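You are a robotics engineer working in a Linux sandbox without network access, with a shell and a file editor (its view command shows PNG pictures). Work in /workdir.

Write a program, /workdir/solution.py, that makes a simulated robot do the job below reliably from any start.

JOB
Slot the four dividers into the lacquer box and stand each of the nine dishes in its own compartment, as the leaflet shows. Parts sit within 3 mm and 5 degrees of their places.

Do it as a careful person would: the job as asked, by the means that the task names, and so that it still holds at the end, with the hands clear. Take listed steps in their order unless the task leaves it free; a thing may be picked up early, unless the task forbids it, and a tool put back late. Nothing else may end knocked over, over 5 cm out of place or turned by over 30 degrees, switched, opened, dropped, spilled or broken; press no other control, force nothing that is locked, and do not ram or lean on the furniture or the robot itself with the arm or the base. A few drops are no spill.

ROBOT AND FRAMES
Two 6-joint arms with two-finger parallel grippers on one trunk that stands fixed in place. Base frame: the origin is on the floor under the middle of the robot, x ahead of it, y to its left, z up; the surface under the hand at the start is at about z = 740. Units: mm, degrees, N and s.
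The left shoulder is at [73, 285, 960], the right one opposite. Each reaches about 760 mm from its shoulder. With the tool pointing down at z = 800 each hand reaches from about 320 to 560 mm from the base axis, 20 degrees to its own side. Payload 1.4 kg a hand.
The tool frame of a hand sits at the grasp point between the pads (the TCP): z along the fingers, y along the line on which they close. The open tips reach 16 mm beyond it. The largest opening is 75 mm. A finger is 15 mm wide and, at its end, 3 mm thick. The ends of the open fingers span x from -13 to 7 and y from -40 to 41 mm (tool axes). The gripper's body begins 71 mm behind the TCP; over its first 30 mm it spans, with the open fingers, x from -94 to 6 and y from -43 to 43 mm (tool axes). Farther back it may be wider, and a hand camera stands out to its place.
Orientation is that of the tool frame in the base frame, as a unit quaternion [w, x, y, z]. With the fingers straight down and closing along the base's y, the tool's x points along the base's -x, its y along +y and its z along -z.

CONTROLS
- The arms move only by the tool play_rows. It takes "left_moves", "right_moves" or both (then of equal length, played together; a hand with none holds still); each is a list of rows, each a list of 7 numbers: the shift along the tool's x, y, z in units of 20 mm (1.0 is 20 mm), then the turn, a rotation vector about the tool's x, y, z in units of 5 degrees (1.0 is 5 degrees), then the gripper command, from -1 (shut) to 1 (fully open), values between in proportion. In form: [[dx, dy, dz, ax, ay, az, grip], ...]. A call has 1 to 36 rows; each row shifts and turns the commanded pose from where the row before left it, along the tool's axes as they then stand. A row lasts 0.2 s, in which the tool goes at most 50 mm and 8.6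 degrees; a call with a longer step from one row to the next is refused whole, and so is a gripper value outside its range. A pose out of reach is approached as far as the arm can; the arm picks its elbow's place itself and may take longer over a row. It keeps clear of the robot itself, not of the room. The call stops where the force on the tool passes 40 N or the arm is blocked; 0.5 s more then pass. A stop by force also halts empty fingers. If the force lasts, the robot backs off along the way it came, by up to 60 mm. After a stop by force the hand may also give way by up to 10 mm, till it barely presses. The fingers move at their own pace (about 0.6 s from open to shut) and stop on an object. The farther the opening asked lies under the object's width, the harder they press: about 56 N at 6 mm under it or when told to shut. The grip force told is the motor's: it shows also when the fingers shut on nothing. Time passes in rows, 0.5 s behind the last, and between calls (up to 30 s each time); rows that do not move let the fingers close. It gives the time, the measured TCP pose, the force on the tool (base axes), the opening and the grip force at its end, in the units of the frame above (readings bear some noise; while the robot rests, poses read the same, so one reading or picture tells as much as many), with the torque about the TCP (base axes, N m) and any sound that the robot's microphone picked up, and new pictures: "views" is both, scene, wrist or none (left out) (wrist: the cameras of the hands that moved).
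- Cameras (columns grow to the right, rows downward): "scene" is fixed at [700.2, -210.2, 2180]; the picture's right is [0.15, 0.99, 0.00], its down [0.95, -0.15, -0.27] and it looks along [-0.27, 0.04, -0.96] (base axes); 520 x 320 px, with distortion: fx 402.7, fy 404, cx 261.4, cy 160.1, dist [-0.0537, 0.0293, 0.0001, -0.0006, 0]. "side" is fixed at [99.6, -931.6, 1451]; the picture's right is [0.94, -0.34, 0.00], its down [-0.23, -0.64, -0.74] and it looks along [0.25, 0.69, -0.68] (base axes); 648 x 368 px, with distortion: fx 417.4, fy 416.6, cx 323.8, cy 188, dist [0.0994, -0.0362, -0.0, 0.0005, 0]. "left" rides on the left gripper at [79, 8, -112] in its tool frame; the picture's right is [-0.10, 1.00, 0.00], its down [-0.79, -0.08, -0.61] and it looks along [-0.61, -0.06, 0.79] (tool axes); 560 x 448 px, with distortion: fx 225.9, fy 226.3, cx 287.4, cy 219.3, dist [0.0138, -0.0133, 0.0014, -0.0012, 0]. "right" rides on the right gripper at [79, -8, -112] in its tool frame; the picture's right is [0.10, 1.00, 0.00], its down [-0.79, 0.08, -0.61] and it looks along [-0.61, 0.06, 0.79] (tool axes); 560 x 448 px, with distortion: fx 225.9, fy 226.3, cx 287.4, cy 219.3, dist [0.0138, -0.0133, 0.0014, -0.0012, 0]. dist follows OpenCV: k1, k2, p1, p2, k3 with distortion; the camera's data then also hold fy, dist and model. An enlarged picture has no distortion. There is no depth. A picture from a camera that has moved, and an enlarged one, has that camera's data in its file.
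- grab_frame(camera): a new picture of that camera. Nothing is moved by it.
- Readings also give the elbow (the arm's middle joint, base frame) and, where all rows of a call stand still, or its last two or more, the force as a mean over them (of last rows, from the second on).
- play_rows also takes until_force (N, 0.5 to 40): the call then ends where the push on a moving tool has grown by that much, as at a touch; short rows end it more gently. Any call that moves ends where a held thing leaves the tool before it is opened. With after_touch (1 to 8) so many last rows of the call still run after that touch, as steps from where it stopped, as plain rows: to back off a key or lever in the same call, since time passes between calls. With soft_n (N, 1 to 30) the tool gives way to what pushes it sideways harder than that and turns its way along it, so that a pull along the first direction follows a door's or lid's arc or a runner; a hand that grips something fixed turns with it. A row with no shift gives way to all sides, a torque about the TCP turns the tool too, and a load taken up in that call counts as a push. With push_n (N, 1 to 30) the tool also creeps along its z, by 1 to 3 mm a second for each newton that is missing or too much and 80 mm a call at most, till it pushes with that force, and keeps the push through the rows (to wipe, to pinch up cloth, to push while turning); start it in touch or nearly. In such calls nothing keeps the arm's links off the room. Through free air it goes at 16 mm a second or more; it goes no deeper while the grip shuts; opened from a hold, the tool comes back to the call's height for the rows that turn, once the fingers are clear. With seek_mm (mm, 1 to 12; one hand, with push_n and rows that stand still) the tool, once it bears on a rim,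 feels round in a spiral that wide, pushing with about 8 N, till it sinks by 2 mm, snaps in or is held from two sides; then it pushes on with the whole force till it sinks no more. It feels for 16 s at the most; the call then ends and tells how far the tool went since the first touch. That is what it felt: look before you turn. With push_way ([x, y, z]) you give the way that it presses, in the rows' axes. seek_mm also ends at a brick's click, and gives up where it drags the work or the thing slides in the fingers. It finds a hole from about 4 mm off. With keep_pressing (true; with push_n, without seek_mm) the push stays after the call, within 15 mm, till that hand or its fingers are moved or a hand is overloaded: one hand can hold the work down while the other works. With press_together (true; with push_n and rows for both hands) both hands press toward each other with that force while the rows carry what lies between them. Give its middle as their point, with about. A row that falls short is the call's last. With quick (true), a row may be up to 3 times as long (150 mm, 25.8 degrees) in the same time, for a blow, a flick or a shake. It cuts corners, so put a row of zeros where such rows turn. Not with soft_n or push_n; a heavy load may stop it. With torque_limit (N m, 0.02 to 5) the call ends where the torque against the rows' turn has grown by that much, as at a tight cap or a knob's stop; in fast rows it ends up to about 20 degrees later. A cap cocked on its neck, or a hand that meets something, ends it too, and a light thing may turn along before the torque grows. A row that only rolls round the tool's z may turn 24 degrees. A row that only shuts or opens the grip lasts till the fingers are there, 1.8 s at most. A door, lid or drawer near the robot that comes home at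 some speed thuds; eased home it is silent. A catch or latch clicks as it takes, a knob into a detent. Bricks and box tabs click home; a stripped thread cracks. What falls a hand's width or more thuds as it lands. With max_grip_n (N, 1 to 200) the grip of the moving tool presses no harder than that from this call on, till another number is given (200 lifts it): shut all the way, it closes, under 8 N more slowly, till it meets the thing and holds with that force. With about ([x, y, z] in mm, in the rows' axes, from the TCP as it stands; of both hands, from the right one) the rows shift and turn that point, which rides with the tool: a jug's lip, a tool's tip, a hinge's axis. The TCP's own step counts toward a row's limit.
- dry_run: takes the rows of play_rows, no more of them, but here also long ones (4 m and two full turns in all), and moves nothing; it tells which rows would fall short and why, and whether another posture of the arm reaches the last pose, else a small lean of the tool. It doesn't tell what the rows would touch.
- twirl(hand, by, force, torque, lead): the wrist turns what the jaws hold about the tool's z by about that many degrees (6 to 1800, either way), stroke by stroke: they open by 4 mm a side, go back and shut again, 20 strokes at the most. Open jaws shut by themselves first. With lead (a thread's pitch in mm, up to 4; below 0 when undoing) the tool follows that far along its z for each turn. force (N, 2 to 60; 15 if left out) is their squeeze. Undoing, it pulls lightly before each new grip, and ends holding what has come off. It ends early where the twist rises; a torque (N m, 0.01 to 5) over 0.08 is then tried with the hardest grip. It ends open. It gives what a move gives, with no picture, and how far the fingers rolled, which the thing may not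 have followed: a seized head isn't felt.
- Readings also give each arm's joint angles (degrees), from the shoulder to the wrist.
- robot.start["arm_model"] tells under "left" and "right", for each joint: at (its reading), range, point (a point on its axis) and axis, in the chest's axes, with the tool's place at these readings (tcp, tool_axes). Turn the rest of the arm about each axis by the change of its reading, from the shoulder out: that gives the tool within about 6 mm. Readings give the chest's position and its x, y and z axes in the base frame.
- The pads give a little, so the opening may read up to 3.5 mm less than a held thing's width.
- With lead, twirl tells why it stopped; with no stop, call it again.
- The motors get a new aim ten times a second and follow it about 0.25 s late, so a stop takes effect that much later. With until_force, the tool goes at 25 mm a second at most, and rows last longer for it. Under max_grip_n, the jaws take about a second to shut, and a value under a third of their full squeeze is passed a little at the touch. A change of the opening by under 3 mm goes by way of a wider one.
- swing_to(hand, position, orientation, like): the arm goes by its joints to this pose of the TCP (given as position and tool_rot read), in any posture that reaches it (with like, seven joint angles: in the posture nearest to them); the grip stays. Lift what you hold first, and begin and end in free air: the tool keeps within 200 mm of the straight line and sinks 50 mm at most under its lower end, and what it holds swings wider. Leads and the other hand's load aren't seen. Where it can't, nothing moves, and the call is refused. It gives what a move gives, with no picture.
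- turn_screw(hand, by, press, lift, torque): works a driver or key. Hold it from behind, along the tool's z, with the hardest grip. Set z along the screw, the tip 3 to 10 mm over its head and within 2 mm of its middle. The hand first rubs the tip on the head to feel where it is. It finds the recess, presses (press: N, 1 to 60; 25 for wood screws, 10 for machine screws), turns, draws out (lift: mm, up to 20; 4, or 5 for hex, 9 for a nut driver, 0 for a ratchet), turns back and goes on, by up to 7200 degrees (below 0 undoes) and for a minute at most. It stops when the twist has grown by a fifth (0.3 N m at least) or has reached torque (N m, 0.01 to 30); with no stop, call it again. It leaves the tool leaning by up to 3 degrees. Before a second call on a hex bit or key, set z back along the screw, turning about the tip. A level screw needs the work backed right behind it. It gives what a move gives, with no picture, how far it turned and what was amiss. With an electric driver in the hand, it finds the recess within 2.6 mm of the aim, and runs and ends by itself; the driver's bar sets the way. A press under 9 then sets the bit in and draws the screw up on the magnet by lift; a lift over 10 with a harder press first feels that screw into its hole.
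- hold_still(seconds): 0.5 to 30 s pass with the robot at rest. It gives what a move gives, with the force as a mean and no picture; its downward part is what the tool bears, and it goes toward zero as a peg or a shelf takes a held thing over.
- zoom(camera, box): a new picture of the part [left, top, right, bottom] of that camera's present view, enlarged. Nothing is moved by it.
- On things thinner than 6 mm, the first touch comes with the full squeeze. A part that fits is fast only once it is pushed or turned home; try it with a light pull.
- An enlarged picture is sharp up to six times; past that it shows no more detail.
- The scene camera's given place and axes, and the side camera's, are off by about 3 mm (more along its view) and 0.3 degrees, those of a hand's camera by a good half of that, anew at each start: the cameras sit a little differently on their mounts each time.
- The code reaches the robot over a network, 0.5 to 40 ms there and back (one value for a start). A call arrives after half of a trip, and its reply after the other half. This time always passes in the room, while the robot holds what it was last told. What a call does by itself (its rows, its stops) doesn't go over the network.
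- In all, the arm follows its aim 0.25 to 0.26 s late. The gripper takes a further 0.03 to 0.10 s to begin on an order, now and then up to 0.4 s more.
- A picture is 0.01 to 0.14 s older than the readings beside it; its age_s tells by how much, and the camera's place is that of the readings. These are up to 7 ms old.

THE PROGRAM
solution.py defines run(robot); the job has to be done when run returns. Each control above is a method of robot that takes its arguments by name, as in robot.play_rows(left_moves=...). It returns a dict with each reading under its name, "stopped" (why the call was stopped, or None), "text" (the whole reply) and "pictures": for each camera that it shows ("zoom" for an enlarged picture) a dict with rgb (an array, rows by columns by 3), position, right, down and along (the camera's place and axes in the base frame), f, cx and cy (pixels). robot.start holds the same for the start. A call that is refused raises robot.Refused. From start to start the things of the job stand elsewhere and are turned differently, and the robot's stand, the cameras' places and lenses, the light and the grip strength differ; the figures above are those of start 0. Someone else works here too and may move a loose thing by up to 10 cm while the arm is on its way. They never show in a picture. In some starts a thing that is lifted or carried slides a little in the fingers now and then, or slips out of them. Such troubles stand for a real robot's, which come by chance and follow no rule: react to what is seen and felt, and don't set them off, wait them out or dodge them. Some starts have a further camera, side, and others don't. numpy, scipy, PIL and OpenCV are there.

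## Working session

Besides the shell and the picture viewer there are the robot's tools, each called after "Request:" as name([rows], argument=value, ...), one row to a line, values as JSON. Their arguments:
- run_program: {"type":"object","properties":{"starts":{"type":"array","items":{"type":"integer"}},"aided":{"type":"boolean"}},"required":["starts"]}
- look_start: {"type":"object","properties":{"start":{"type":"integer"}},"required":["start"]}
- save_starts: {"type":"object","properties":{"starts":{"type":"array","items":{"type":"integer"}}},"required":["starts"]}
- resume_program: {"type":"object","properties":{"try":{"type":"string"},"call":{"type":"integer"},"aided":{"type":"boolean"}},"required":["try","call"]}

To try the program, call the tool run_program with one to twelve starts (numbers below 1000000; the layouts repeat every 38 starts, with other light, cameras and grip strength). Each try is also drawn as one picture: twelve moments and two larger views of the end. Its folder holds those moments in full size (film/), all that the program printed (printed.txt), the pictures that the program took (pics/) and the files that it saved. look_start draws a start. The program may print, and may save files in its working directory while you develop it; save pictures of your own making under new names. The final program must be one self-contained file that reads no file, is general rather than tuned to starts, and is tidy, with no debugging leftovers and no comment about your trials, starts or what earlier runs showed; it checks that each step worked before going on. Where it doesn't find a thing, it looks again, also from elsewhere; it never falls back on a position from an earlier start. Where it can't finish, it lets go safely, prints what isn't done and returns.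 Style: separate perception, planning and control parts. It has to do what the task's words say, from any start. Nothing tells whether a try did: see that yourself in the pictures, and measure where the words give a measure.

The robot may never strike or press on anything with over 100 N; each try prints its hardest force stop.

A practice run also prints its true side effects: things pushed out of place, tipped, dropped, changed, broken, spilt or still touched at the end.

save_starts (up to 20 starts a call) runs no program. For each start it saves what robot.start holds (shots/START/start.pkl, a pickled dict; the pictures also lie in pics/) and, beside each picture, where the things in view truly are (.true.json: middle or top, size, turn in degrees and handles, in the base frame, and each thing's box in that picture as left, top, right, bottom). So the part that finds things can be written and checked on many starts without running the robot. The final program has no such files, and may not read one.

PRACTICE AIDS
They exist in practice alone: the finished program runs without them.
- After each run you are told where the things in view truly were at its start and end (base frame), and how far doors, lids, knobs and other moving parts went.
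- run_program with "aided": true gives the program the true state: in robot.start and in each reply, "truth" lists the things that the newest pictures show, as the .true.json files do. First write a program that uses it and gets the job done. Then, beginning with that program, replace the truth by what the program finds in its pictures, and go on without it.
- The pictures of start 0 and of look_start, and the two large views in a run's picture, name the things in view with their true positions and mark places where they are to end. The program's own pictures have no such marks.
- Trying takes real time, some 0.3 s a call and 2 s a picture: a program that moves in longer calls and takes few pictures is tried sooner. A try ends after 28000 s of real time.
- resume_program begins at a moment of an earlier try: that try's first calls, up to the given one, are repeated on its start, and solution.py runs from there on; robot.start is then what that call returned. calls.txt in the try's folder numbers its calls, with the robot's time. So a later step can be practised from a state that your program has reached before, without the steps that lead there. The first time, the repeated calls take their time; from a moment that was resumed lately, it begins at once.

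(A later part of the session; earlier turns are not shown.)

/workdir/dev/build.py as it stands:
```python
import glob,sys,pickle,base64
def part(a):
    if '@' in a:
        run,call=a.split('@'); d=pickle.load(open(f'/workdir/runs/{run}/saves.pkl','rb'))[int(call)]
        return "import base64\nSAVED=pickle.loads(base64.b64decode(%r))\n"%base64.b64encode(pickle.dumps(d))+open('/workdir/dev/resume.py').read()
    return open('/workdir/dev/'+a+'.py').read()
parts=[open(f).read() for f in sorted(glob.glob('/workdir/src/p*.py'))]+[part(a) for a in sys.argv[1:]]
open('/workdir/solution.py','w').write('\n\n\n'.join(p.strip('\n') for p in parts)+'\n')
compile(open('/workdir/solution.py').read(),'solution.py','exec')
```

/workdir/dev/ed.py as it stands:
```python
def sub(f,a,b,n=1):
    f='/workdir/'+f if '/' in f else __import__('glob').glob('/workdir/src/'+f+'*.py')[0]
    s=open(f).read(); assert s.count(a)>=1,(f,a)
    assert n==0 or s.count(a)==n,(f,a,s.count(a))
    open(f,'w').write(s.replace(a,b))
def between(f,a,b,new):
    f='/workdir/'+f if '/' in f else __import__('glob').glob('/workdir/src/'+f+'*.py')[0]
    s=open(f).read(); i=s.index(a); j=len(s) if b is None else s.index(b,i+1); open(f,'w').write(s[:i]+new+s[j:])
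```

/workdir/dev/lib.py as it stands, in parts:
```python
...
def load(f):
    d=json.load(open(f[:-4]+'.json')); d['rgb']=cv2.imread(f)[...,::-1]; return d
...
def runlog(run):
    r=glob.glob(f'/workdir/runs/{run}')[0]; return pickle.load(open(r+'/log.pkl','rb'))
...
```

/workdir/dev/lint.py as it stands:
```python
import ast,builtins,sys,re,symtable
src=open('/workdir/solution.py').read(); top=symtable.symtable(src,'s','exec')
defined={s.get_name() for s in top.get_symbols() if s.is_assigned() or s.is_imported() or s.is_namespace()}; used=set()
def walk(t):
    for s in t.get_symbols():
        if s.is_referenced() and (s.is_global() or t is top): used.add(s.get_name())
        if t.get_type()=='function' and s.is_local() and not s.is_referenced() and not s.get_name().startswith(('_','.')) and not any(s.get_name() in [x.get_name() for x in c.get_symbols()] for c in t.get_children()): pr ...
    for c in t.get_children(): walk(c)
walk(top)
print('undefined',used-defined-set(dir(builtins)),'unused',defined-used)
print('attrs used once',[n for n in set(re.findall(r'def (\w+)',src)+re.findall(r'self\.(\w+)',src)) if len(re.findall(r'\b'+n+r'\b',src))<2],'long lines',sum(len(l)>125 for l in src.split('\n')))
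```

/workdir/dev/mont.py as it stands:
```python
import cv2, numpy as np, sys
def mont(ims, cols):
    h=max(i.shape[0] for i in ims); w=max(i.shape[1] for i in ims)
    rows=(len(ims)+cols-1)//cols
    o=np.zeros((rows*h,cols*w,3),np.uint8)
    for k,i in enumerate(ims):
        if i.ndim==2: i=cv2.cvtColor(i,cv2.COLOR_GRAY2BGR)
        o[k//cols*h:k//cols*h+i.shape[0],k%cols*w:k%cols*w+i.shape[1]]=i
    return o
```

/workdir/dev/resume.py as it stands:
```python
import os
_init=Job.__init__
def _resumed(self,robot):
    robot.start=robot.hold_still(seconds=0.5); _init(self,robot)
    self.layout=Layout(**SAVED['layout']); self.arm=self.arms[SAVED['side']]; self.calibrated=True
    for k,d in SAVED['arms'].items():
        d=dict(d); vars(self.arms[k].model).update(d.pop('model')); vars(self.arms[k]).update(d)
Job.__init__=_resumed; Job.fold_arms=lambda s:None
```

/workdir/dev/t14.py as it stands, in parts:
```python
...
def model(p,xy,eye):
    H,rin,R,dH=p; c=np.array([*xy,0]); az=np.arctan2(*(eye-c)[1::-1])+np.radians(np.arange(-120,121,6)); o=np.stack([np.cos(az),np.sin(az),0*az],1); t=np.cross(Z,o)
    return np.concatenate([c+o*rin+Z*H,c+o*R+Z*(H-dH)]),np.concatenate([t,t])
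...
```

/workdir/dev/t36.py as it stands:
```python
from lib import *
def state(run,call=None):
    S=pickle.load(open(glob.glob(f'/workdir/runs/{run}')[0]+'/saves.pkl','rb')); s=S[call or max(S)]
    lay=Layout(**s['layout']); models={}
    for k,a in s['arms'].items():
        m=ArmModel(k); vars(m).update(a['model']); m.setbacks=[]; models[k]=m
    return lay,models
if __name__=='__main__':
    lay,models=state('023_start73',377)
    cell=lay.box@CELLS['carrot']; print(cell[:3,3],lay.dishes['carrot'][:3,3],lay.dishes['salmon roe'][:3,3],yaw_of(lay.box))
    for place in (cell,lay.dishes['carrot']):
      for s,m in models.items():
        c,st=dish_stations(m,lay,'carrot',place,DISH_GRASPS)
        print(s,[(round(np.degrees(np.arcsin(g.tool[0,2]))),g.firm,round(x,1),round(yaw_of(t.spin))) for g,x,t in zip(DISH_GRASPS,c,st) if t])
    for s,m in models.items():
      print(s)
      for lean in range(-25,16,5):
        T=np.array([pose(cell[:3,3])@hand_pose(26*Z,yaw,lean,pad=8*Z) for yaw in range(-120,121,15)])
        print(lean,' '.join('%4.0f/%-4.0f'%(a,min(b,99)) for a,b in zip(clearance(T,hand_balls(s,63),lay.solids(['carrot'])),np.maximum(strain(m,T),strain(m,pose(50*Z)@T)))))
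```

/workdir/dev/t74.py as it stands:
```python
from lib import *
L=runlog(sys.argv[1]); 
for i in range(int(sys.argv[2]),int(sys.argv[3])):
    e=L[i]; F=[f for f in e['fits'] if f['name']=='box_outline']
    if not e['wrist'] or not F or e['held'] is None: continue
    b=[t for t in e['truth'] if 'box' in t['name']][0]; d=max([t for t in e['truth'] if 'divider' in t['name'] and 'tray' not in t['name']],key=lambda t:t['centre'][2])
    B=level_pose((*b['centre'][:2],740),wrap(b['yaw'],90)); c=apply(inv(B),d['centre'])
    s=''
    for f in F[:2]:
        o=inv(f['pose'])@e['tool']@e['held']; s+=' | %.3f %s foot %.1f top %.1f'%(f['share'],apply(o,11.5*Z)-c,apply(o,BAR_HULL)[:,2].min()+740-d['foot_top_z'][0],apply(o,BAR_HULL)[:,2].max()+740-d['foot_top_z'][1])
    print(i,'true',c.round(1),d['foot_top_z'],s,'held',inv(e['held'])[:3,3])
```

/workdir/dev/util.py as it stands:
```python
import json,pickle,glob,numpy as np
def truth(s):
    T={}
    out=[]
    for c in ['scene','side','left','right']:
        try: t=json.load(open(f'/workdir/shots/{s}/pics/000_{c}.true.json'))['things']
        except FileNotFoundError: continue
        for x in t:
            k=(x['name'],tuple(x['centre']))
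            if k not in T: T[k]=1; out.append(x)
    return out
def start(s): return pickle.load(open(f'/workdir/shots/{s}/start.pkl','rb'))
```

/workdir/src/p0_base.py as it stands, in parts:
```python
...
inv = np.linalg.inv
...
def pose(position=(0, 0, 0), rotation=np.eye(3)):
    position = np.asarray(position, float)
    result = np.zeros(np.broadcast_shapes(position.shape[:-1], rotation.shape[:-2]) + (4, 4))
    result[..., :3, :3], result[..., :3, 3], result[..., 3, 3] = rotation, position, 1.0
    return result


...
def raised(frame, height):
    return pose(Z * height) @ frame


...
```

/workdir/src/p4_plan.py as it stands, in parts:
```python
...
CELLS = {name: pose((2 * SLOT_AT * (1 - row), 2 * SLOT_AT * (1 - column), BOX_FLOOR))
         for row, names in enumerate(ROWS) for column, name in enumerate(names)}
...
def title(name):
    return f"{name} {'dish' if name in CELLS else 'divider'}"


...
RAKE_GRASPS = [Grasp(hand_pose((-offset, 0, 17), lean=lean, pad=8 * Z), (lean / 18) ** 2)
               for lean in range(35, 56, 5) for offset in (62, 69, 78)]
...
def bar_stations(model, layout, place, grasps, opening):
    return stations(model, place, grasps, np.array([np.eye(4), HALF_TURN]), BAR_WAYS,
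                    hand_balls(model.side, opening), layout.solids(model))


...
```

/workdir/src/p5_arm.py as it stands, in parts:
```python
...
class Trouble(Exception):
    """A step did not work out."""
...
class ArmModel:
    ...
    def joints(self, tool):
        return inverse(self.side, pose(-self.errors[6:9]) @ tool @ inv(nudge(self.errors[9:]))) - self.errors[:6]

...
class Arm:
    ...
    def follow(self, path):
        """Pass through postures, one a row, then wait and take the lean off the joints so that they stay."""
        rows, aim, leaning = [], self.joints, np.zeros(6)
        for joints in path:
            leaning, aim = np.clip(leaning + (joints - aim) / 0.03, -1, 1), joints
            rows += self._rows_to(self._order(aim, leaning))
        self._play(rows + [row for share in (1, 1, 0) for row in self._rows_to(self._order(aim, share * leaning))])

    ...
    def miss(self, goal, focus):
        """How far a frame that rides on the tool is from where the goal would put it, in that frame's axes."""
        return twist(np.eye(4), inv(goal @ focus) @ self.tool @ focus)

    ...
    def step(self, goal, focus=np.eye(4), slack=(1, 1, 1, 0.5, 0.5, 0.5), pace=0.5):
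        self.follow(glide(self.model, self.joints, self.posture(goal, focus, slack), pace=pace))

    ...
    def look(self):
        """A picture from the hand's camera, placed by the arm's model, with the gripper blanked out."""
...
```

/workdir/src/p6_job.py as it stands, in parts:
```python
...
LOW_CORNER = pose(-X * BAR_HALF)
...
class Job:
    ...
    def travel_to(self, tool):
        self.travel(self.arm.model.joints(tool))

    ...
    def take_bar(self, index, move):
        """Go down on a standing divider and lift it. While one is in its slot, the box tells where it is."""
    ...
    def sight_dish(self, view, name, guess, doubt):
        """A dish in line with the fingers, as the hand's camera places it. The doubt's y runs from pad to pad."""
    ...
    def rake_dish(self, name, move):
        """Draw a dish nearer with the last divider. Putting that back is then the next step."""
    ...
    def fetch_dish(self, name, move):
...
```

Request:
run_program(starts=[72,34,110,120,82,66], aided=true)

```text
start 72: the program ran to its end; ended at 579 s after 286 calls; force stops 0; side effects: none; picture: runs/044_start72/film.png
truly, at the start (base frame, mm): lacquer box middle [506.0, -43.0, 755.0], turned 97.0 degrees; plain divider middle [515.0, 260.0, 755.0], turned 0.0 degrees; black divider middle [515.0, 310.0, 755.0], turned 0.0 degrees; plain divider middle [515.0, 160.0, 755.0], turned 0.0 degrees; black divider middle [515.0, 210.0, 755.0], turned 0.0 degrees; black bean dish middle [501.0, -520.0, 760.0], turned 141.0 degrees; egg roll dish middle [615.0, -296.0, 764.0], turned -40.0 degrees; kelp roll dish middle [520.0, -376.0, 764.0], turned 115.0 degrees; fish cake dish middle [753.0, -517.0, 760.0], turned -84.0 degrees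; prawn dish middle [330.0, -236.0, 762.0], turned -156.0 degrees; chestnut dish middle [716.0, -403.0, 760.0], turned 166.0 degrees; lotus root dish middle [362.0, -489.0, 760.0], turned 17.0 degrees; salmon roe dish middle [515.0, -243.0, 764.0], turned 169.0 degrees; carrot dish middle [330.0, -367.0, 762.0], turned 117.0 degrees; divider tray middle [515.0, 235.0, 746.0], turned -90.0 degrees; serving tray middle [515.0, -325.0, 746.0], turned -90.0 degrees
truly, at the end (base frame, mm): lacquer box middle [506.0, -42.0, 755.0], turned 97.0 degrees; plain divider middle [545.0, -38.0, 758.0], turned -83.0 degrees; black divider middle [511.0, -81.0, 758.0], turned 7.0 degrees; plain divider middle [467.0, -47.0, 758.0], turned -83.0 degrees; black divider middle [501.0, -3.0, 758.0], turned 7.0 degrees; black bean dish middle [501.0, -520.0, 760.0], turned 141.0 degrees; egg roll dish middle [615.0, -296.0, 764.0], turned -40.0 degrees; kelp roll dish middle [520.0, -376.0, 764.0], turned 115.0 degrees; fish cake dish middle [604.0, -397.0, 764.0], turned -64.0 degrees; prawn dish middle [330.0, -236.0, 761.0], turned -156.0 degrees; chestnut dish middle [716.0, -403.0, 760.0], turned 166.0 degrees; lotus root dish middle [362.0, -489.0, 760.0], turned 17.0 degrees; salmon roe dish middle [515.0, -243.0, 764.0], turned 169.0 degrees; carrot dish middle [330.0, -367.0, 762.0], turned 117.0 degrees; serving tray middle [515.0, -325.0, 746.0], turned -90.0 degrees; lacquer box leaflet middle [799.0, -58.0, 873.0], turned -88.0 degrees

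start 34: the program ran to its end; ended at 1455 s after 806 calls; force stops 0; side effects: none; picture: runs/044_start34/film.png
truly, at the start (base frame, mm): lacquer box middle [506.0, -43.0, 755.0], turned 97.0 degrees; plain divider middle [515.0, 260.0, 755.0], turned 0.0 degrees; black divider middle [515.0, 310.0, 755.0], turned 0.0 degrees; plain divider middle [515.0, 160.0, 755.0], turned 0.0 degrees; black divider middle [515.0, 210.0, 755.0], turned 0.0 degrees; black bean dish middle [501.0, -520.0, 760.0], turned 141.0 degrees; egg roll dish middle [615.0, -296.0, 764.0], turned -40.0 degrees; kelp roll dish middle [520.0, -376.0, 764.0], turned 115.0 degrees; fish cake dish middle [753.0, -517.0, 760.0], turned -84.0 degrees; prawn dish middle [330.0, -236.0, 762.0], turned -156.0 degrees; chestnut dish middle [716.0, -403.0, 760.0], turned 166.0 degrees; lotus root dish middle [362.0, -489.0, 760.0], turned 17.0 degrees; salmon roe dish middle [515.0, -243.0, 764.0], turned 169.0 degrees; carrot dish middle [330.0, -367.0, 762.0], turned 117.0 degrees; divider tray middle [515.0, 235.0, 746.0], turned -90.0 degrees; serving tray middle [515.0, -325.0, 746.0], turned -90.0 degrees
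truly, at the end (base frame, mm): lacquer box middle [508.0, -42.0, 755.0], turned 97.0 degrees; plain divider middle [547.0, -37.0, 758.0], turned -84.0 degrees; black divider middle [513.0, -81.0, 758.0], turned 6.0 degrees; plain divider middle [469.0, -47.0, 758.0], turned -84.0 degrees; black divider middle [504.0, -3.0, 758.0], turned 7.0 degrees; black bean dish middle [501.0, -520.0, 760.0], turned 141.0 degrees; egg roll dish middle [615.0, -296.0, 764.0], turned -40.0 degrees; kelp roll dish middle [520.0, -376.0, 764.0], turned 115.0 degrees; fish cake dish middle [755.0, -472.0, 760.0], turned -75.0 degrees; prawn dish middle [330.0, -236.0, 760.0], turned -156.0 degrees; chestnut dish middle [716.0, -403.0, 760.0], turned 166.0 degrees; lotus root dish middle [362.0, -489.0, 760.0], turned 17.0 degrees; salmon roe dish middle [515.0, -243.0, 764.0], turned 169.0 degrees; carrot dish middle [330.0, -367.0, 761.0], turned 117.0 degrees

start 110: the program ran to its end; ended at 584 s after 299 calls; force stops 0; side effects: none; picture: runs/044_start110/film.png
truly, at the start (base frame, mm): lacquer box middle [506.0, -43.0, 755.0], turned 97.0 degrees; plain divider middle [515.0, 260.0, 755.0], turned 0.0 degrees; black divider middle [515.0, 310.0, 755.0], turned 0.0 degrees; plain divider middle [515.0, 160.0, 755.0], turned 0.0 degrees; black divider middle [515.0, 210.0, 755.0], turned 0.0 degrees; black bean dish middle [501.0, -520.0, 760.0], turned 141.0 degrees; egg roll dish middle [615.0, -296.0, 764.0], turned -40.0 degrees; kelp roll dish middle [520.0, -376.0, 764.0], turned 115.0 degrees; fish cake dish middle [753.0, -517.0, 760.0], turned -84.0 degrees; prawn dish middle [330.0, -236.0, 762.0], turned -156.0 degrees; chestnut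 dish middle [716.0, -403.0, 760.0], turned 166.0 degrees; lotus root dish middle [362.0, -489.0, 760.0], turned 17.0 degrees; salmon roe dish middle [515.0, -243.0, 764.0], turned 169.0 degrees; carrot dish middle [330.0, -367.0, 762.0], turned 117.0 degrees; divider tray middle [515.0, 235.0, 746.0], turned -90.0 degrees
truly, at the end (base frame, mm): lacquer box middle [506.0, -42.0, 755.0], turned 97.0 degrees; plain divider middle [545.0, -38.0, 758.0], turned -83.0 degrees; black divider middle [511.0, -82.0, 758.0], turned 7.0 degrees; plain divider middle [467.0, -47.0, 758.0], turned -83.0 degrees; black divider middle [501.0, -3.0, 758.0], turned 7.0 degrees; black bean dish middle [501.0, -520.0, 760.0], turned 141.0 degrees; egg roll dish middle [615.0, -296.0, 764.0], turned -40.0 degrees; kelp roll dish middle [520.0, -376.0, 764.0], turned 115.0 degrees; fish cake dish middle [605.0, -394.0, 764.0], turned -67.0 degrees; prawn dish middle [329.0, -236.0, 760.0], turned -156.0 degrees; chestnut dish middle [716.0, -403.0, 760.0], turned 166.0 degrees; lotus root dish middle [362.0, -489.0, 760.0], turned 17.0 degrees; salmon roe dish middle [515.0, -243.0, 764.0], turned 169.0 degrees; carrot dish middle [330.0, -367.0, 762.0], turned 117.0 degrees; serving tray middle [515.0, -325.0, 746.0], turned -90.0 degrees; lacquer box leaflet middle [799.0, -58.0, 873.0], turned -88.0 degrees

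start 120: the program ran to its end; ended at 518 s after 260 calls; force stops 0; side effects: none; picture: runs/044_start120/film.png
truly, at the start (base frame, mm): lacquer box middle [415.0, -40.0, 755.0], turned -94.0 degrees; plain divider middle [465.0, 268.0, 755.0], turned 2.0 degrees; black divider middle [463.0, 318.0, 755.0], turned 2.0 degrees; plain divider middle [469.0, 168.0, 755.0], turned 2.0 degrees; black divider middle [467.0, 218.0, 755.0], turned 2.0 degrees; black bean dish middle [370.0, -228.0, 764.0], turned -57.0 degrees; egg roll dish middle [522.0, -230.0, 764.0], turned 175.0 degrees; kelp roll dish middle [466.0, -554.0, 760.0], turned -168.0 degrees; fish cake dish middle [390.0, -520.0, 760.0], turned -80.0 degrees; prawn dish middle [562.0, -348.0, 764.0], turned 174.0 degrees; chestnut dish middle [448.0, -333.0, 764.0], turned -20.0 degrees; lotus root dish middle [661.0, -533.0, 760.0], turned 26.0 degrees; salmon roe dish middle [366.0, -332.0, 764.0], turned 49.0 degrees; carrot dish middle [779.0, -320.0, 760.0], turned -56.0 degrees; divider tray middle [466.0, 243.0, 746.0], turned -88.0 degrees; serving tray middle [465.0, -325.0, 746.0], turned -90.0 degrees
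truly, at the end (base frame, mm): lacquer box middle [415.0, -40.0, 755.0], turned -94.0 degrees; plain divider middle [454.0, -43.0, 758.0], turned -94.0 degrees; black divider middle [411.0, -80.0, 758.0], turned -4.0 degrees; plain divider middle [375.0, -37.0, 758.0], turned -94.0 degrees; black divider middle [418.0, 0.0, 758.0], turned -4.0 degrees; black bean dish middle [370.0, -228.0, 764.0], turned -57.0 degrees; egg roll dish middle [522.0, -230.0, 764.0], turned 175.0 degrees; kelp roll dish middle [466.0, -554.0, 760.0], turned -168.0 degrees; fish cake dish middle [390.0, -520.0, 760.0], turned -80.0 degrees; prawn dish middle [562.0, -348.0, 764.0], turned 174.0 degrees; chestnut dish middle [448.0, -333.0, 764.0], turned -20.0 degrees; lotus root dish middle [661.0, -533.0, 760.0], turned 26.0 degrees; salmon roe dish middle [366.0, -332.0, 764.0], turned 49.0 degrees; carrot dish middle [581.0, -501.0, 760.0], turned -79.0 degrees; serving tray middle [465.0, -325.0, 746.0], turned -90.0 degrees; divider tray middle [466.0, 243.0, 746.0], turned -88.0 degrees

start 82: the program ran to its end; ended at 541 s after 271 calls; force stops 0; side effects: none; picture: runs/044_start82/film.png
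truly, at the start (base frame, mm): lacquer box middle [415.0, -40.0, 755.0], turned -94.0 degrees; plain divider middle [465.0, 268.0, 755.0], turned 2.0 degrees; black divider middle [463.0, 318.0, 755.0], turned 2.0 degrees; plain divider middle [469.0, 168.0, 755.0], turned 2.0 degrees; black divider middle [467.0, 218.0, 755.0], turned 2.0 degrees; black bean dish middle [370.0, -228.0, 764.0], turned -57.0 degrees; egg roll dish middle [522.0, -230.0, 764.0], turned 175.0 degrees; kelp roll dish middle [466.0, -554.0, 760.0], turned -168.0 degrees; fish cake dish middle [390.0, -520.0, 760.0], turned -80.0 degrees; prawn dish middle [562.0, -348.0, 764.0], turned 174.0 degrees; chestnut dish middle [448.0, -333.0, 764.0], turned -20.0 degrees; lotus root dish middle [661.0, -533.0, 760.0], turned 26.0 degrees; salmon roe dish middle [366.0, -332.0, 764.0], turned 49.0 degrees; carrot dish middle [779.0, -320.0, 760.0], turned -56.0 degrees; divider tray middle [466.0, 243.0, 746.0], turned -88.0 degrees; serving tray middle [465.0, -325.0, 746.0], turned -90.0 degrees
truly, at the end (base frame, mm): lacquer box middle [415.0, -40.0, 755.0], turned -94.0 degrees; plain divider middle [454.0, -43.0, 758.0], turned -95.0 degrees; black divider middle [412.0, -79.0, 758.0], turned -5.0 degrees; plain divider middle [376.0, -37.0, 758.0], turned -94.0 degrees; black divider middle [418.0, 0.0, 758.0], turned -5.0 degrees; black bean dish middle [370.0, -228.0, 764.0], turned -57.0 degrees; egg roll dish middle [522.0, -230.0, 764.0], turned 175.0 degrees; kelp roll dish middle [466.0, -554.0, 760.0], turned -168.0 degrees; fish cake dish middle [390.0, -520.0, 760.0], turned -80.0 degrees; prawn dish middle [562.0, -348.0, 764.0], turned 174.0 degrees; chestnut dish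 middle [448.0, -333.0, 764.0], turned -20.0 degrees; lotus root dish middle [661.0, -533.0, 760.0], turned 26.0 degrees; salmon roe dish middle [366.0, -332.0, 764.0], turned 49.0 degrees; carrot dish middle [582.0, -500.0, 760.0], turned -79.0 degrees; serving tray middle [465.0, -325.0, 746.0], turned -90.0 degrees; divider tray middle [466.0, 243.0, 746.0], turned -88.0 degrees

start 66: the program ran to its end; ended at 557 s after 271 calls; force stops 0; side effects: none; picture: runs/044_start66/film.png
truly, at the start (base frame, mm): lacquer box middle [404.0, -47.0, 755.0], turned -92.0 degrees; plain divider middle [461.0, 265.0, 755.0], turned 3.0 degrees; black divider middle [458.0, 315.0, 755.0], turned 3.0 degrees; plain divider middle [466.0, 166.0, 755.0], turned 3.0 degrees; black divider middle [463.0, 215.0, 755.0], turned 3.0 degrees; black bean dish middle [793.0, -356.0, 760.0], turned -21.0 degrees; egg roll dish middle [577.0, -54.0, 760.0], turned 96.0 degrees; kelp roll dish middle [552.0, -546.0, 760.0], turned 169.0 degrees; fish cake dish middle [450.0, -522.0, 760.0], turned 16.0 degrees; prawn dish middle [280.0, -284.0, 762.0], turned -64.0 degrees; chestnut dish middle [565.0, -325.0, 764.0], turned 95.0 degrees; lotus root dish middle [418.0, -389.0, 764.0], turned 167.0 degrees; salmon roe dish middle [475.0, -228.0, 764.0], turned -63.0 degrees; carrot dish middle [565.0, -411.0, 764.0], turned 122.0 degrees; divider tray middle [462.0, 240.0, 746.0], turned -87.0 degrees; serving tray middle [465.0, -325.0, 746.0], turned -90.0 degrees
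truly, at the end (base frame, mm): lacquer box middle [404.0, -47.0, 755.0], turned -92.0 degrees; plain divider middle [444.0, -48.0, 758.0], turned -92.0 degrees; black divider middle [405.0, -7.0, 758.0], turned -2.0 degrees; plain divider middle [365.0, -46.0, 758.0], turned -92.0 degrees; black divider middle [403.0, -87.0, 758.0], turned -2.0 degrees; black bean dish middle [669.0, -452.0, 760.0], turned -10.0 degrees; egg roll dish middle [577.0, -54.0, 760.0], turned 96.0 degrees; kelp roll dish middle [552.0, -546.0, 760.0], turned 169.0 degrees; fish cake dish middle [450.0, -522.0, 760.0], turned 16.0 degrees; prawn dish middle [280.0, -284.0, 762.0], turned -64.0 degrees; chestnut dish middle [565.0, -325.0, 764.0], turned 95.0 degrees; lotus root dish middle [418.0, -389.0, 764.0], turned 167.0 degrees; salmon roe dish middle [475.0, -228.0, 764.0], turned -63.0 degrees; carrot dish middle [565.0, -411.0, 764.0], turned 122.0 degrees; serving tray middle [465.0, -325.0, 746.0], turned -90.0 degrees; lacquer box leaflet middle [745.0, -45.0, 873.0], turned -90.0 degrees
```

```bash
cd /workdir; cat > dev/rk.sh <<'E'
L=$(grep -n "PLAN rake" runs/$1/printed.txt | head -1 | cut -d: -f1); tail -n +${L:-1} runs/$1/printed.txt | grep "PLAN rake\|RAKE\|TROUBLE\|INSERTED\|FETCH\|STRAY\|STOOD" | tr -s ' ' | sed "s/the hand's camera does not show/NOSHOW/; s/array//g; s/ firm 1 yaw 0//" | cut -c1-${3:-120} | head -${2:-14}
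E
for s in 72 110 120 82 66; do echo == $s; bash dev/rk.sh 044_start$s; done; echo == 34; bash dev/rk.sh 044_start34 26
```

```text
== 72
 PLAN rake spin 0 right lean 40 cost 24.7 at [-78. 0. 17.] via [ 743.49 -455.69 742. ] (([ 656.87, -558.27, 760.2 , 654.
RAKE_DISH fish cake c200
 INSERTED True
 STRAY #73 fish cake [ 742.38 -455.93 768. ] (([ 739.66, -457.75, 762.04]), 0, ([ 0., -0., 1.])) [747.0, -460.0, 760.0] 
FETCH_DISH fish cake c264
FETCH_DISH fish cake c266
FETCH_DISH fish cake c268
 STOOD fish cake [ 55.65 -444.81 -6.28] 2.4 true [ 54.01 -443.3 ]
== 110
 PLAN rake spin 0 right lean 40 cost 25.1 at [-78. 0. 17.] via [ 744.68 -466.23 742. ] (([ 656.64, -567.62, 760.2 , 655.
RAKE_DISH fish cake c219
 INSERTED True
 STRAY #83 fish cake [ 743.94 -467.09 768. ] (([ 740.17, -467.55, 762.11]), 0, ([ 0., -0., 1.])) [747.0, -460.0, 760.0] 
FETCH_DISH fish cake c274
FETCH_DISH fish cake c276
 STOOD fish cake [ 55.98 -442.42 -7.29] 2.9 true [ 55.36 -440.44]
== 120
 PLAN rake spin 0 right lean 45 cost 20.3 at [-78. 0. 17.] via [ 726.38 -475.27 742. ] (([ 697.35, -257.41, 780.66, 656.
RAKE_DISH carrot c194
 INSERTED True
 STRAY #76 carrot [ 730.55 -469.38 768. ] (([ 727.25, -473.19, 762.06]), 0, ([ 0., -0., 1.])) [731.0, -475.0, 760.0] 0
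FETCH_DISH carrot c245
 STOOD carrot [ 279.69 -367.88 -8.59] 2.6 true [ 276.75 -369.3 ]
== 82
 PLAN rake spin 0 right lean 45 cost 20.5 at [-78. 0. 17.] via [ 719.01 -482.07 742. ] (([ 692.41, -264.01, 780.66, 649.
RAKE_DISH carrot c188
 INSERTED True
 STRAY #73 carrot [ 725.35 -477.08 768. ] (([ 721.37, -479.54, 762.02]), 0, ([0., 0., 1.])) [731.0, -475.0, 760.0] 0
FETCH_DISH carrot c253
 STOOD carrot [ 278.11 -367.47 -9.21] 2.7 true [ 277.68 -368.23]
== 66
 PLAN rake spin 0 right lean 45 cost 18.6 at [-69. 0. 17.] via [ 694.01 -558.07 742. ] (([ 704.17, -291.55, 780.66, 632.
RAKE_DISH black bean c191
 INSERTED True
 STRAY #77 black bean [ 698.09 -552.7 768. ] (([ 699.85, -556.33, 762.42]), 1, ([-0.01, 0.01, 1. ])) [709.0, -557.0, 760
FETCH_DISH black bean c253
 STOOD black bean [ 198.29 -474.74 -6.49] 2.6 true [ 199.97 -474.5 ]
== 34
 PLAN rake spin 0 right lean 40 cost 24.5 at [-78. 0. 17.] via [ 748.69 -457.87 742. ] (([ 661.98, -560.4 , 760.2 , 659.
RAKE_DISH fish cake c184
 INSERTED False
 INSERTED False
 INSERTED False
TROUBLE c266 there is no place within reach for the black divider [420. -12. 804.] 3.8
 INSERTED False
 INSERTED False
TROUBLE c335 there is no place within reach for the black divider [423. -11. 806.] 3.8
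 INSERTED False
TROUBLE c365 there is no place within reach for the black divider [423. -12. 803.] 3.8
TROUBLE c379 there is no place within reach for the black divider [ -17. -663. 1013.] 3.8
 INSERTED False
 INSERTED False
 INSERTED True
 STRAY #122 fish cake [ 758.97 -578.53 768. ] (([ 757.07, -582.78, 762.07]), 0, ([0., 0., 1.])) [758.0, -580.0, 760.0] 0
 PLAN rake spin 0 right lean 45 cost 27.0 at [-78. 0. 17.] via [ 751.93 -468.81 742.07] (([ 661.68, -619.94, 760.27, 662
RAKE_DISH fish cake c479
 INSERTED True
 STRAY #135 fish cake [ 755.24 -470.81 768. ] (([ 754.28, -472.88, 762.01]), 0, ([0., 0., 1.])) [754.0, -471.0, 760.0] 0
FETCH_DISH fish cake c534
FETCH_DISH fish cake c536
TROUBLE c559 the fingers do not get far enough round the fish cake dish [ 749. -473. 790.] 62.9
 STRAY #143 fish cake [ 755.85 -470.32 768. ] (([ 754.01, -475.04, 762.06]), 0, ([0., 0., 1.])) [754.0, -471.0, 760.0] 0
 PLAN rake None None
FETCH_DISH fish cake c585
```

```bash
cd /workdir; L=$(grep -n "PLAN rake" runs/044_start34/printed.txt | head -1 | cut -d: -f1); tail -n +${L:-1} runs/044_start34/printed.txt | tr -s ' ' | cut -c1-130 | grep -v " box 0" | sed -E 's/step \[[^]]*\]//' | head -48; bash dev/rk.sh 044_start34 60 | tail -n +26; cd dev; python3 t74.py 044_start34 60 120 | tr -s ' ' | sed -E 's/\| [^|]*\|/|/' | awk 'NR<12 || NR%3==0'; python3 - <<'E'
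from lib import *
L=runlog('044_start34'); last=None
for i,e in enumerate(L):
    for t in e['truth']:
        if 'fish' in t['name'] and t['centre']!=last: last=t['centre']; print(i,e['call'],last)
E
```

```text
 PLAN rake spin 0 right lean 40 cost 24.5 firm 1 yaw 0 at [-78. 0. 17.] via [ 748.69 -457.87 742. ] (array([ 661.98, -560.4 , 760.
RAKE_DISH fish cake c184
  miss [-1.21 0.34 -1.04 -0.09 0.1 -0.06] F [ 1. 0. -0.]
  miss [ 1.03 1.17 0.08 -0.17 0.04 -0.15] F [ 1. 0. -2.]
  miss [ 0.65 0. -0.79 -0.53 0.49 -0.16] F [ 1. -0. -1.]
 grip 0 -> 4.1
  miss [-0.02 0.52 1.24 0.18 -0.27 0.05] F [-0. -1. -1.]
  miss [-0.94 -1.15 -0.78 -0.18 0.08 0.11] F [-1. -0. 0.]
  miss [ 9.92 -0.45 26.51 -0.93 -2.96 0.63] F [-1. -0. 1.]
  miss [10.19 0.54 25.08 -0.7 -2.82 0.67] F [-6. 4. 0.]
  miss [10.38 1.73 24.83 -0.69 -2.71 0.73] F [-4. 4. 1.]
  miss [ 9.57 -0.49 24.91 -0.65 -2.74 0.57] F [-2. 2. 0.]
  miss [10.15 0.58 24.78 -0.67 -2.82 0.75] F [-5. 3. 1.]
  miss [-12.78 -3.21 -4.33 0.53 -2.77 -0.91] F [-1. -0. 1.]
  miss [ 1.84 0.76 -0.11 -0.08 -0.13 -0.03] F [-3. 2. -1.]
DELIVER_BAR black c209
 #64 c212 bar 0.91/32 [-0.27 0.41 -0.18 0.68 -0.02 -0.11]
 #64 c212 bar 0.90/30 [-1.94 0.25 -1.13 0.51 3.18 -0.08]
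 #64 c212 bar 0.90/30 [-2.81 0.13 -1.76 0.48 -2. -0.14]
 #64 c212 bar 0.62/37 [-1.36 0.48 -0.6 0.27 3.19 0.07]
  miss [-3.46 1.21 -1.22 -0.13 -0.05 0.27] F [1. 0. 0.]
  miss [-2.78 0.53 -2.2 0.05 -0.28 0.33] F [ 1. 0. -1.]
  miss [-3.13 1.12 -2.25 0.09 -0.28 0.33] F [-1. 0. -0.]
  miss [-2.56 0.87 -2.14 0.13 -0.3 0.25] F [-2. -1. -1.]
  miss [-2.79 0.73 -1.05 0.01 0.01 0.22] F [ 1. 0. -1.]
  miss [-1.08 1.21 -0.56 0.53 -0.6 0.14] F [ 0. 1. -1.]
  miss [-1.14 1.35 -0.55 0.54 -0.6 0.15] F [ 1. 1. -1.]
  miss [-1.43 1.48 -0.44 0.51 -0.56 0.2 ] F [ 1. -0. -1.]
  miss [-1.21 1.24 -0.43 0.51 -0.57 0.15] F [-1. -0. -1.]
  miss [ 1.28 0.66 2.45 0.54 -1.35 -0.14] F [-0. -1. -0.]
  miss [ 6.04 1.55 4.9 0.21 -1.79 -0.13] F [ 1. -0. 1.]
  miss [-2.31 -1. -0.36 -0.11 -0.57 0.13] F [-1. -0. -1.]
 INSERTED False
 #69 c230 bar 0.91/32 [-0.2 0.49 -0.14 0.58 0.32 0. ]
 #69 c230 bar 0.87/30 [-1.66 0.29 -0.91 0.5 3.02 -0.05]
 #69 c230 bar 0.87/30 [-2.36 0.23 -1.5 0.42 -2.39 -0.06]
 #69 c230 bar 0.88/33 [ 0.58 0.56 -0.27 0.62 5.75 0.03]
  miss [-4.41 -0.55 -1.1 -0.11 0.35 0.18] F [-2. -1. 1.]
  miss [-3.52 0.16 -1.41 0.12 -0.14 0.47] F [ 3. 2. -0.]
  miss [-3.12 0.65 -1.97 0.18 0.01 0.3 ] F [ 1. -0. -1.]
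  miss [-4.15 0.44 -1.08 0.51 -0.33 0.38] F [-0. -0. 0.]
  miss [-3.87 0.54 -1.8 0.22 -0.06 0.34] F [-0. -1. 0.]
  miss [-2.2 1.02 -0.47 0.4 -0.32 0.31] F [ 2. 1. -1.]
  miss [-2.3 0.28 -1.28 0.48 -0.26 0.18] F [ 1. 2. -1.]
  miss [-2.33 0.12 -1.34 0.42 -0.25 0.26] F [ 0. 1. -1.]
  miss [-2.49 0.25 -1.23 0.45 -0.22 0.21] F [ 0. -0. -1.]
  miss [-2.29 0.31 -1.17 0.37 -0.29 0.32] F [1. 0. 0.]
  miss [-2.64 0.77 -0.93 0.43 -0.3 0.31] F [ 1. 2. -0.]
FETCH_DISH fish cake c585
 PLAN rake None None
FETCH_DISH fish cake c587
TROUBLE c612 the fingers missed the fish cake dish [ 749. -473. 793.] 63.2
 STRAY #151 fish cake [ 756.44 -470.75 768. ] (([ 755.55, -472.35, 762.01]), 0, ([ 0., -0., 1.])) [755.0, -472.0, 760.0]
 PLAN rake None None
FETCH_DISH fish cake c638
 PLAN rake None None
FETCH_DISH fish cake c640
 PLAN rake None None
TROUBLE c642 no dish is to be seen within reach [ 744. -471. 831.] 63.2
 STRAY #156 fish cake [ 756.48 -470.2 768. ] (([ 754.27, -473.48, 762.06]), 0, ([ 0., -0., 1.])) [755.0, -472.0, 760.0] 
 PLAN rake None None
FETCH_DISH fish cake c668
 PLAN rake None None
FETCH_DISH fish cake c670
 PLAN rake None None
TROUBLE c672 no dish is to be seen within reach [ 744. -471. 836.] 62.6
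 STRAY #161 fish cake [ 756.49 -470.9 768. ] (([ 755.8 , -473.95, 762.05]), 0, ([ 0., -0., 1.])) [755.0, -472.0, 760.0] 
 PLAN rake None None
FETCH_DISH fish cake c698
 PLAN rake None None
TROUBLE c700 no dish is to be seen within reach [ 742. -468. 832.] 62.6
 STRAY #165 fish cake [ 756.51 -471.07 768. ] (([ 756.32, -473.65, 762.03]), 0, ([0., 0., 1.])) [755.0, -472.0, 760.0] 0
 PLAN rake None None
FETCH_DISH fish cake c726
 PLAN rake None None
FETCH_DISH fish cake c728
 PLAN rake None None
TROUBLE c730 no dish is to be seen within reach [ 743. -470. 831.] 62.9
 STRAY #170 fish cake [ 756.53 -470.44 768. ] (([ 755.62, -474.49, 762.05]), 0, ([ 0., -0., 1.])) [755.0, -472.0, 760.0]
 PLAN rake None None
FETCH_DISH fish cake c756
 PLAN rake None None
FETCH_DISH fish cake c758
62 true [-0.3 38.3 34. ] [762.0, 786.0] | 0.833 [-0.04 0.72 -0.32] foot -0.3 top -0.3 held [-82.21 0. 22.55]
63 true [-6.4 38.1 54. ] [763.0, 824.0] | 0.850 [ 1.24 -0.43 18.79] foot 38.0 top 0.6 held [-82.56 0. 22.55]
65 true [-2.2 39.6 35. ] [750.0, 799.0] | 0.859 [ 0.85 0.34 18.53] foot 25.6 top 12.4 held [-82.28 -0.32 22.74]
66 true [-1.1 40.4 34. ] [750.0, 797.0] | 0.834 [ 0.93 -0.23 18.37] foot 23.5 top 14.3 held [-82.28 -0.32 22.74]
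67 true [-0.1 40.3 30. ] [748.0, 791.0] | 0.822 [ 0.57 -0.34 18.29] foot 18.8 top 18.8 held [-82.28 -0.32 22.74]
68 true [-6.2 40. 59. ] [770.0, 829.0] | 0.851 [ 0.29 -0.45 19.25] foot 35.5 top 2.0 held [-82.28 -0.32 22.74]
70 true [-1.2 39.4 35. ] [751.0, 799.0] | 0.856 [ 0.7 0.11 17.91] foot 23.9 top 11.9 held [-82.12 -0.41 22.85]
71 true [-1.1 40.4 33. ] [749.0, 796.0] | 0.832 [ 1.02 -0.22 17.95] foot 23.6 top 13.3 held [-82.12 -0.41 22.85]
72 true [-0.1 40.3 33. ] [750.0, 796.0] | 0.839 [ 0.57 -0.28 18.28] foot 22.6 top 13.9 held [-82.12 -0.41 22.85]
73 true [-0.1 40.3 28. ] [748.0, 789.0] | 0.827 [ 0.27 -0.16 18.45] foot 17.4 top 18.5 held [-82.12 -0.41 22.85]
74 true [-0.1 40.3 23. ] [747.0, 780.0] | 0.823 [ 0.61 -0.71 14.76] foot 11.0 top 17.5 held [-82.12 -0.41 22.85]
75 true [-4.2 39.8 62. ] [779.0, 826.0] | 0.844 [-0.46 0.51 14.64] foot 25.4 top 2.8 held [-82.12 -0.41 22.85]
80 true [-1.4 37.5 59. ] [774.0, 824.0] | 0.840 [-0.27 -0.01 16.55] foot 26.8 top 6.3 held [-81.51 -0.02 23.27]
84 true [-1.3 38.4 33. ] [753.0, 794.0] | 0.841 [-1.24 0.59 14.04] foot 18.4 top 8.7 held [-81.27 -0.08 23.39]
88 true [-1.4 37.5 44. ] [765.0, 803.0] | 0.846 [-1.18 0.43 14.17] foot 15.5 top 12.8 held [-80.94 0.06 23.62]
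91 true [-2.3 38.6 34. ] [755.0, 793.0] | 0.845 [-0.58 0.84 13.92] foot 15.3 top 12.6 held [-80.94 0.06 23.62]
96 true [ 0.8 39.2 36. ] [757.0, 795.0] | 0.855 [-1.59 0.42 13.28] foot 15.6 top 11.0 held [-80.76 0.13 23.73]
101 true [ 0.7 38.2 65. ] [789.0, 821.0] | 0.857 [-1.98 0.07 9.93] foot 11.5 top 8.3 held [-80.76 0.13 23.73]
105 true [ 0.8 39.2 38. ] [760.0, 795.0] | 0.866 [-1.57 0.34 11.92] foot 12.9 top 11.9 held [-80.13 0.09 24.18]
108 true [ 1.7 38.1 67. ] [789.0, 825.0] | 0.876 [-3. 0.67 8.95] foot 15.1 top 2.8 held [-80.13 0.09 24.18]
112 true [ 9. 40.2 44. ] [770.0, 798.0] | 0.886 [-3. 0.81 11.24] foot 6.4 top 16.1 held [-79.77 0. 24.55]
116 true [ 1.8 39.1 43. ] [767.0, 799.0] | 0.879 [-2.95 0.6 10.83] foot 9.8 top 11.9 held [-79.65 -0.25 24.71]
119 true [ 0.9 40.2 21. ] [747.0, 776.0] | 0.847 [-2.07 0.08 8.25] foot 8.1 top 7.4 held [-79.65 -0.25 24.71]
0 17 [753.0, -517.0, 760.0]
63 211 [758.0, -580.0, 760.0]
126 498 [754.0, -471.0, 760.0]
149 626 [755.0, -472.0, 760.0]
```

```bash
cd /workdir/dev; python3 - <<'E'
from ed import *
between('p6','    def rake_dish(self','    def fetch_dish(self','''    def rake_dish(self, name, move):
        """Draw a dish nearer with the last divider. Putting that back is then the next step."""
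        layout, dish = self.layout, self.layout.dishes[name]
        kind, self.unchecked = layout.filled.pop()
        layout.racked.append((kind, layout.box @ self.unchecked))
        self.fetched.append(name)
        self.take_bar(-1, move)
        arm, tools, tip = self.arm, move.stroke @ inv(self.load.pose), self.load.pose @ inv(LOW_CORNER)
        self.travel_to(raised(tools[0], 60))
        self.unsure.add(name)
        aside = move.stroke[0, :3, 1]
        tools = pose(aside * (aside @ (self.sight_dish(arm.look(), name, dish, (6, 6, 4, 1, 1, 1)) - dish)[:3, 3])) @ tools
        arm.step(tools[0], tip, (4, 3, 3, 2, 1, 1), pace=0.3)
        if arm.miss(tools[0], tip)[2] > 10:
            raise Trouble(f"the {title(kind)} does not come down beside the {title(name)}")
        postures = arm.model.joints(tools)
        arm.follow(np.concatenate([np.linspace(start, end, 6)[1:] for start, end in zip(postures, postures[1:])]))
        layout.dishes[name] = move.stopover
        self.reached_for.discard(name)
        arm.step(tools[-2], pace=0.25)
        arm.step(raised(tools[-2], 60))

''')
E
cat > t77.py <<'E'
from t71 import *
for run,c,name in (('044_start72',200,'fish cake'),('044_start120',194,'carrot')):
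    lay,models=state(run,c); m=models['right']
    for n in CELLS:
        if n!=name: lay.dishes[n]=lay.box@CELLS[n]
    for o in (26,14): print(o,bar_stations(m,lay,lay.box@lay.filled[-1][1],RAKE_GRASPS,o)[0].round(1))
E
python3 t77.py
```

```text
26 [inf inf inf inf inf inf inf inf inf inf inf inf inf inf inf]
14 [inf inf inf inf inf inf inf inf inf inf inf inf inf inf inf]
26 [inf inf inf inf inf inf inf inf inf inf inf inf inf inf inf]
14 [inf inf inf inf inf inf inf inf inf inf inf inf inf inf inf]
```

```bash
cd /workdir; python3 dev/build.py trace; python3 dev/lint.py | tail -2; cp -r src dev/src_bak_2350
```

```text
undefined set() unused set()
attrs used once ['__getattr__'] long lines 24
```

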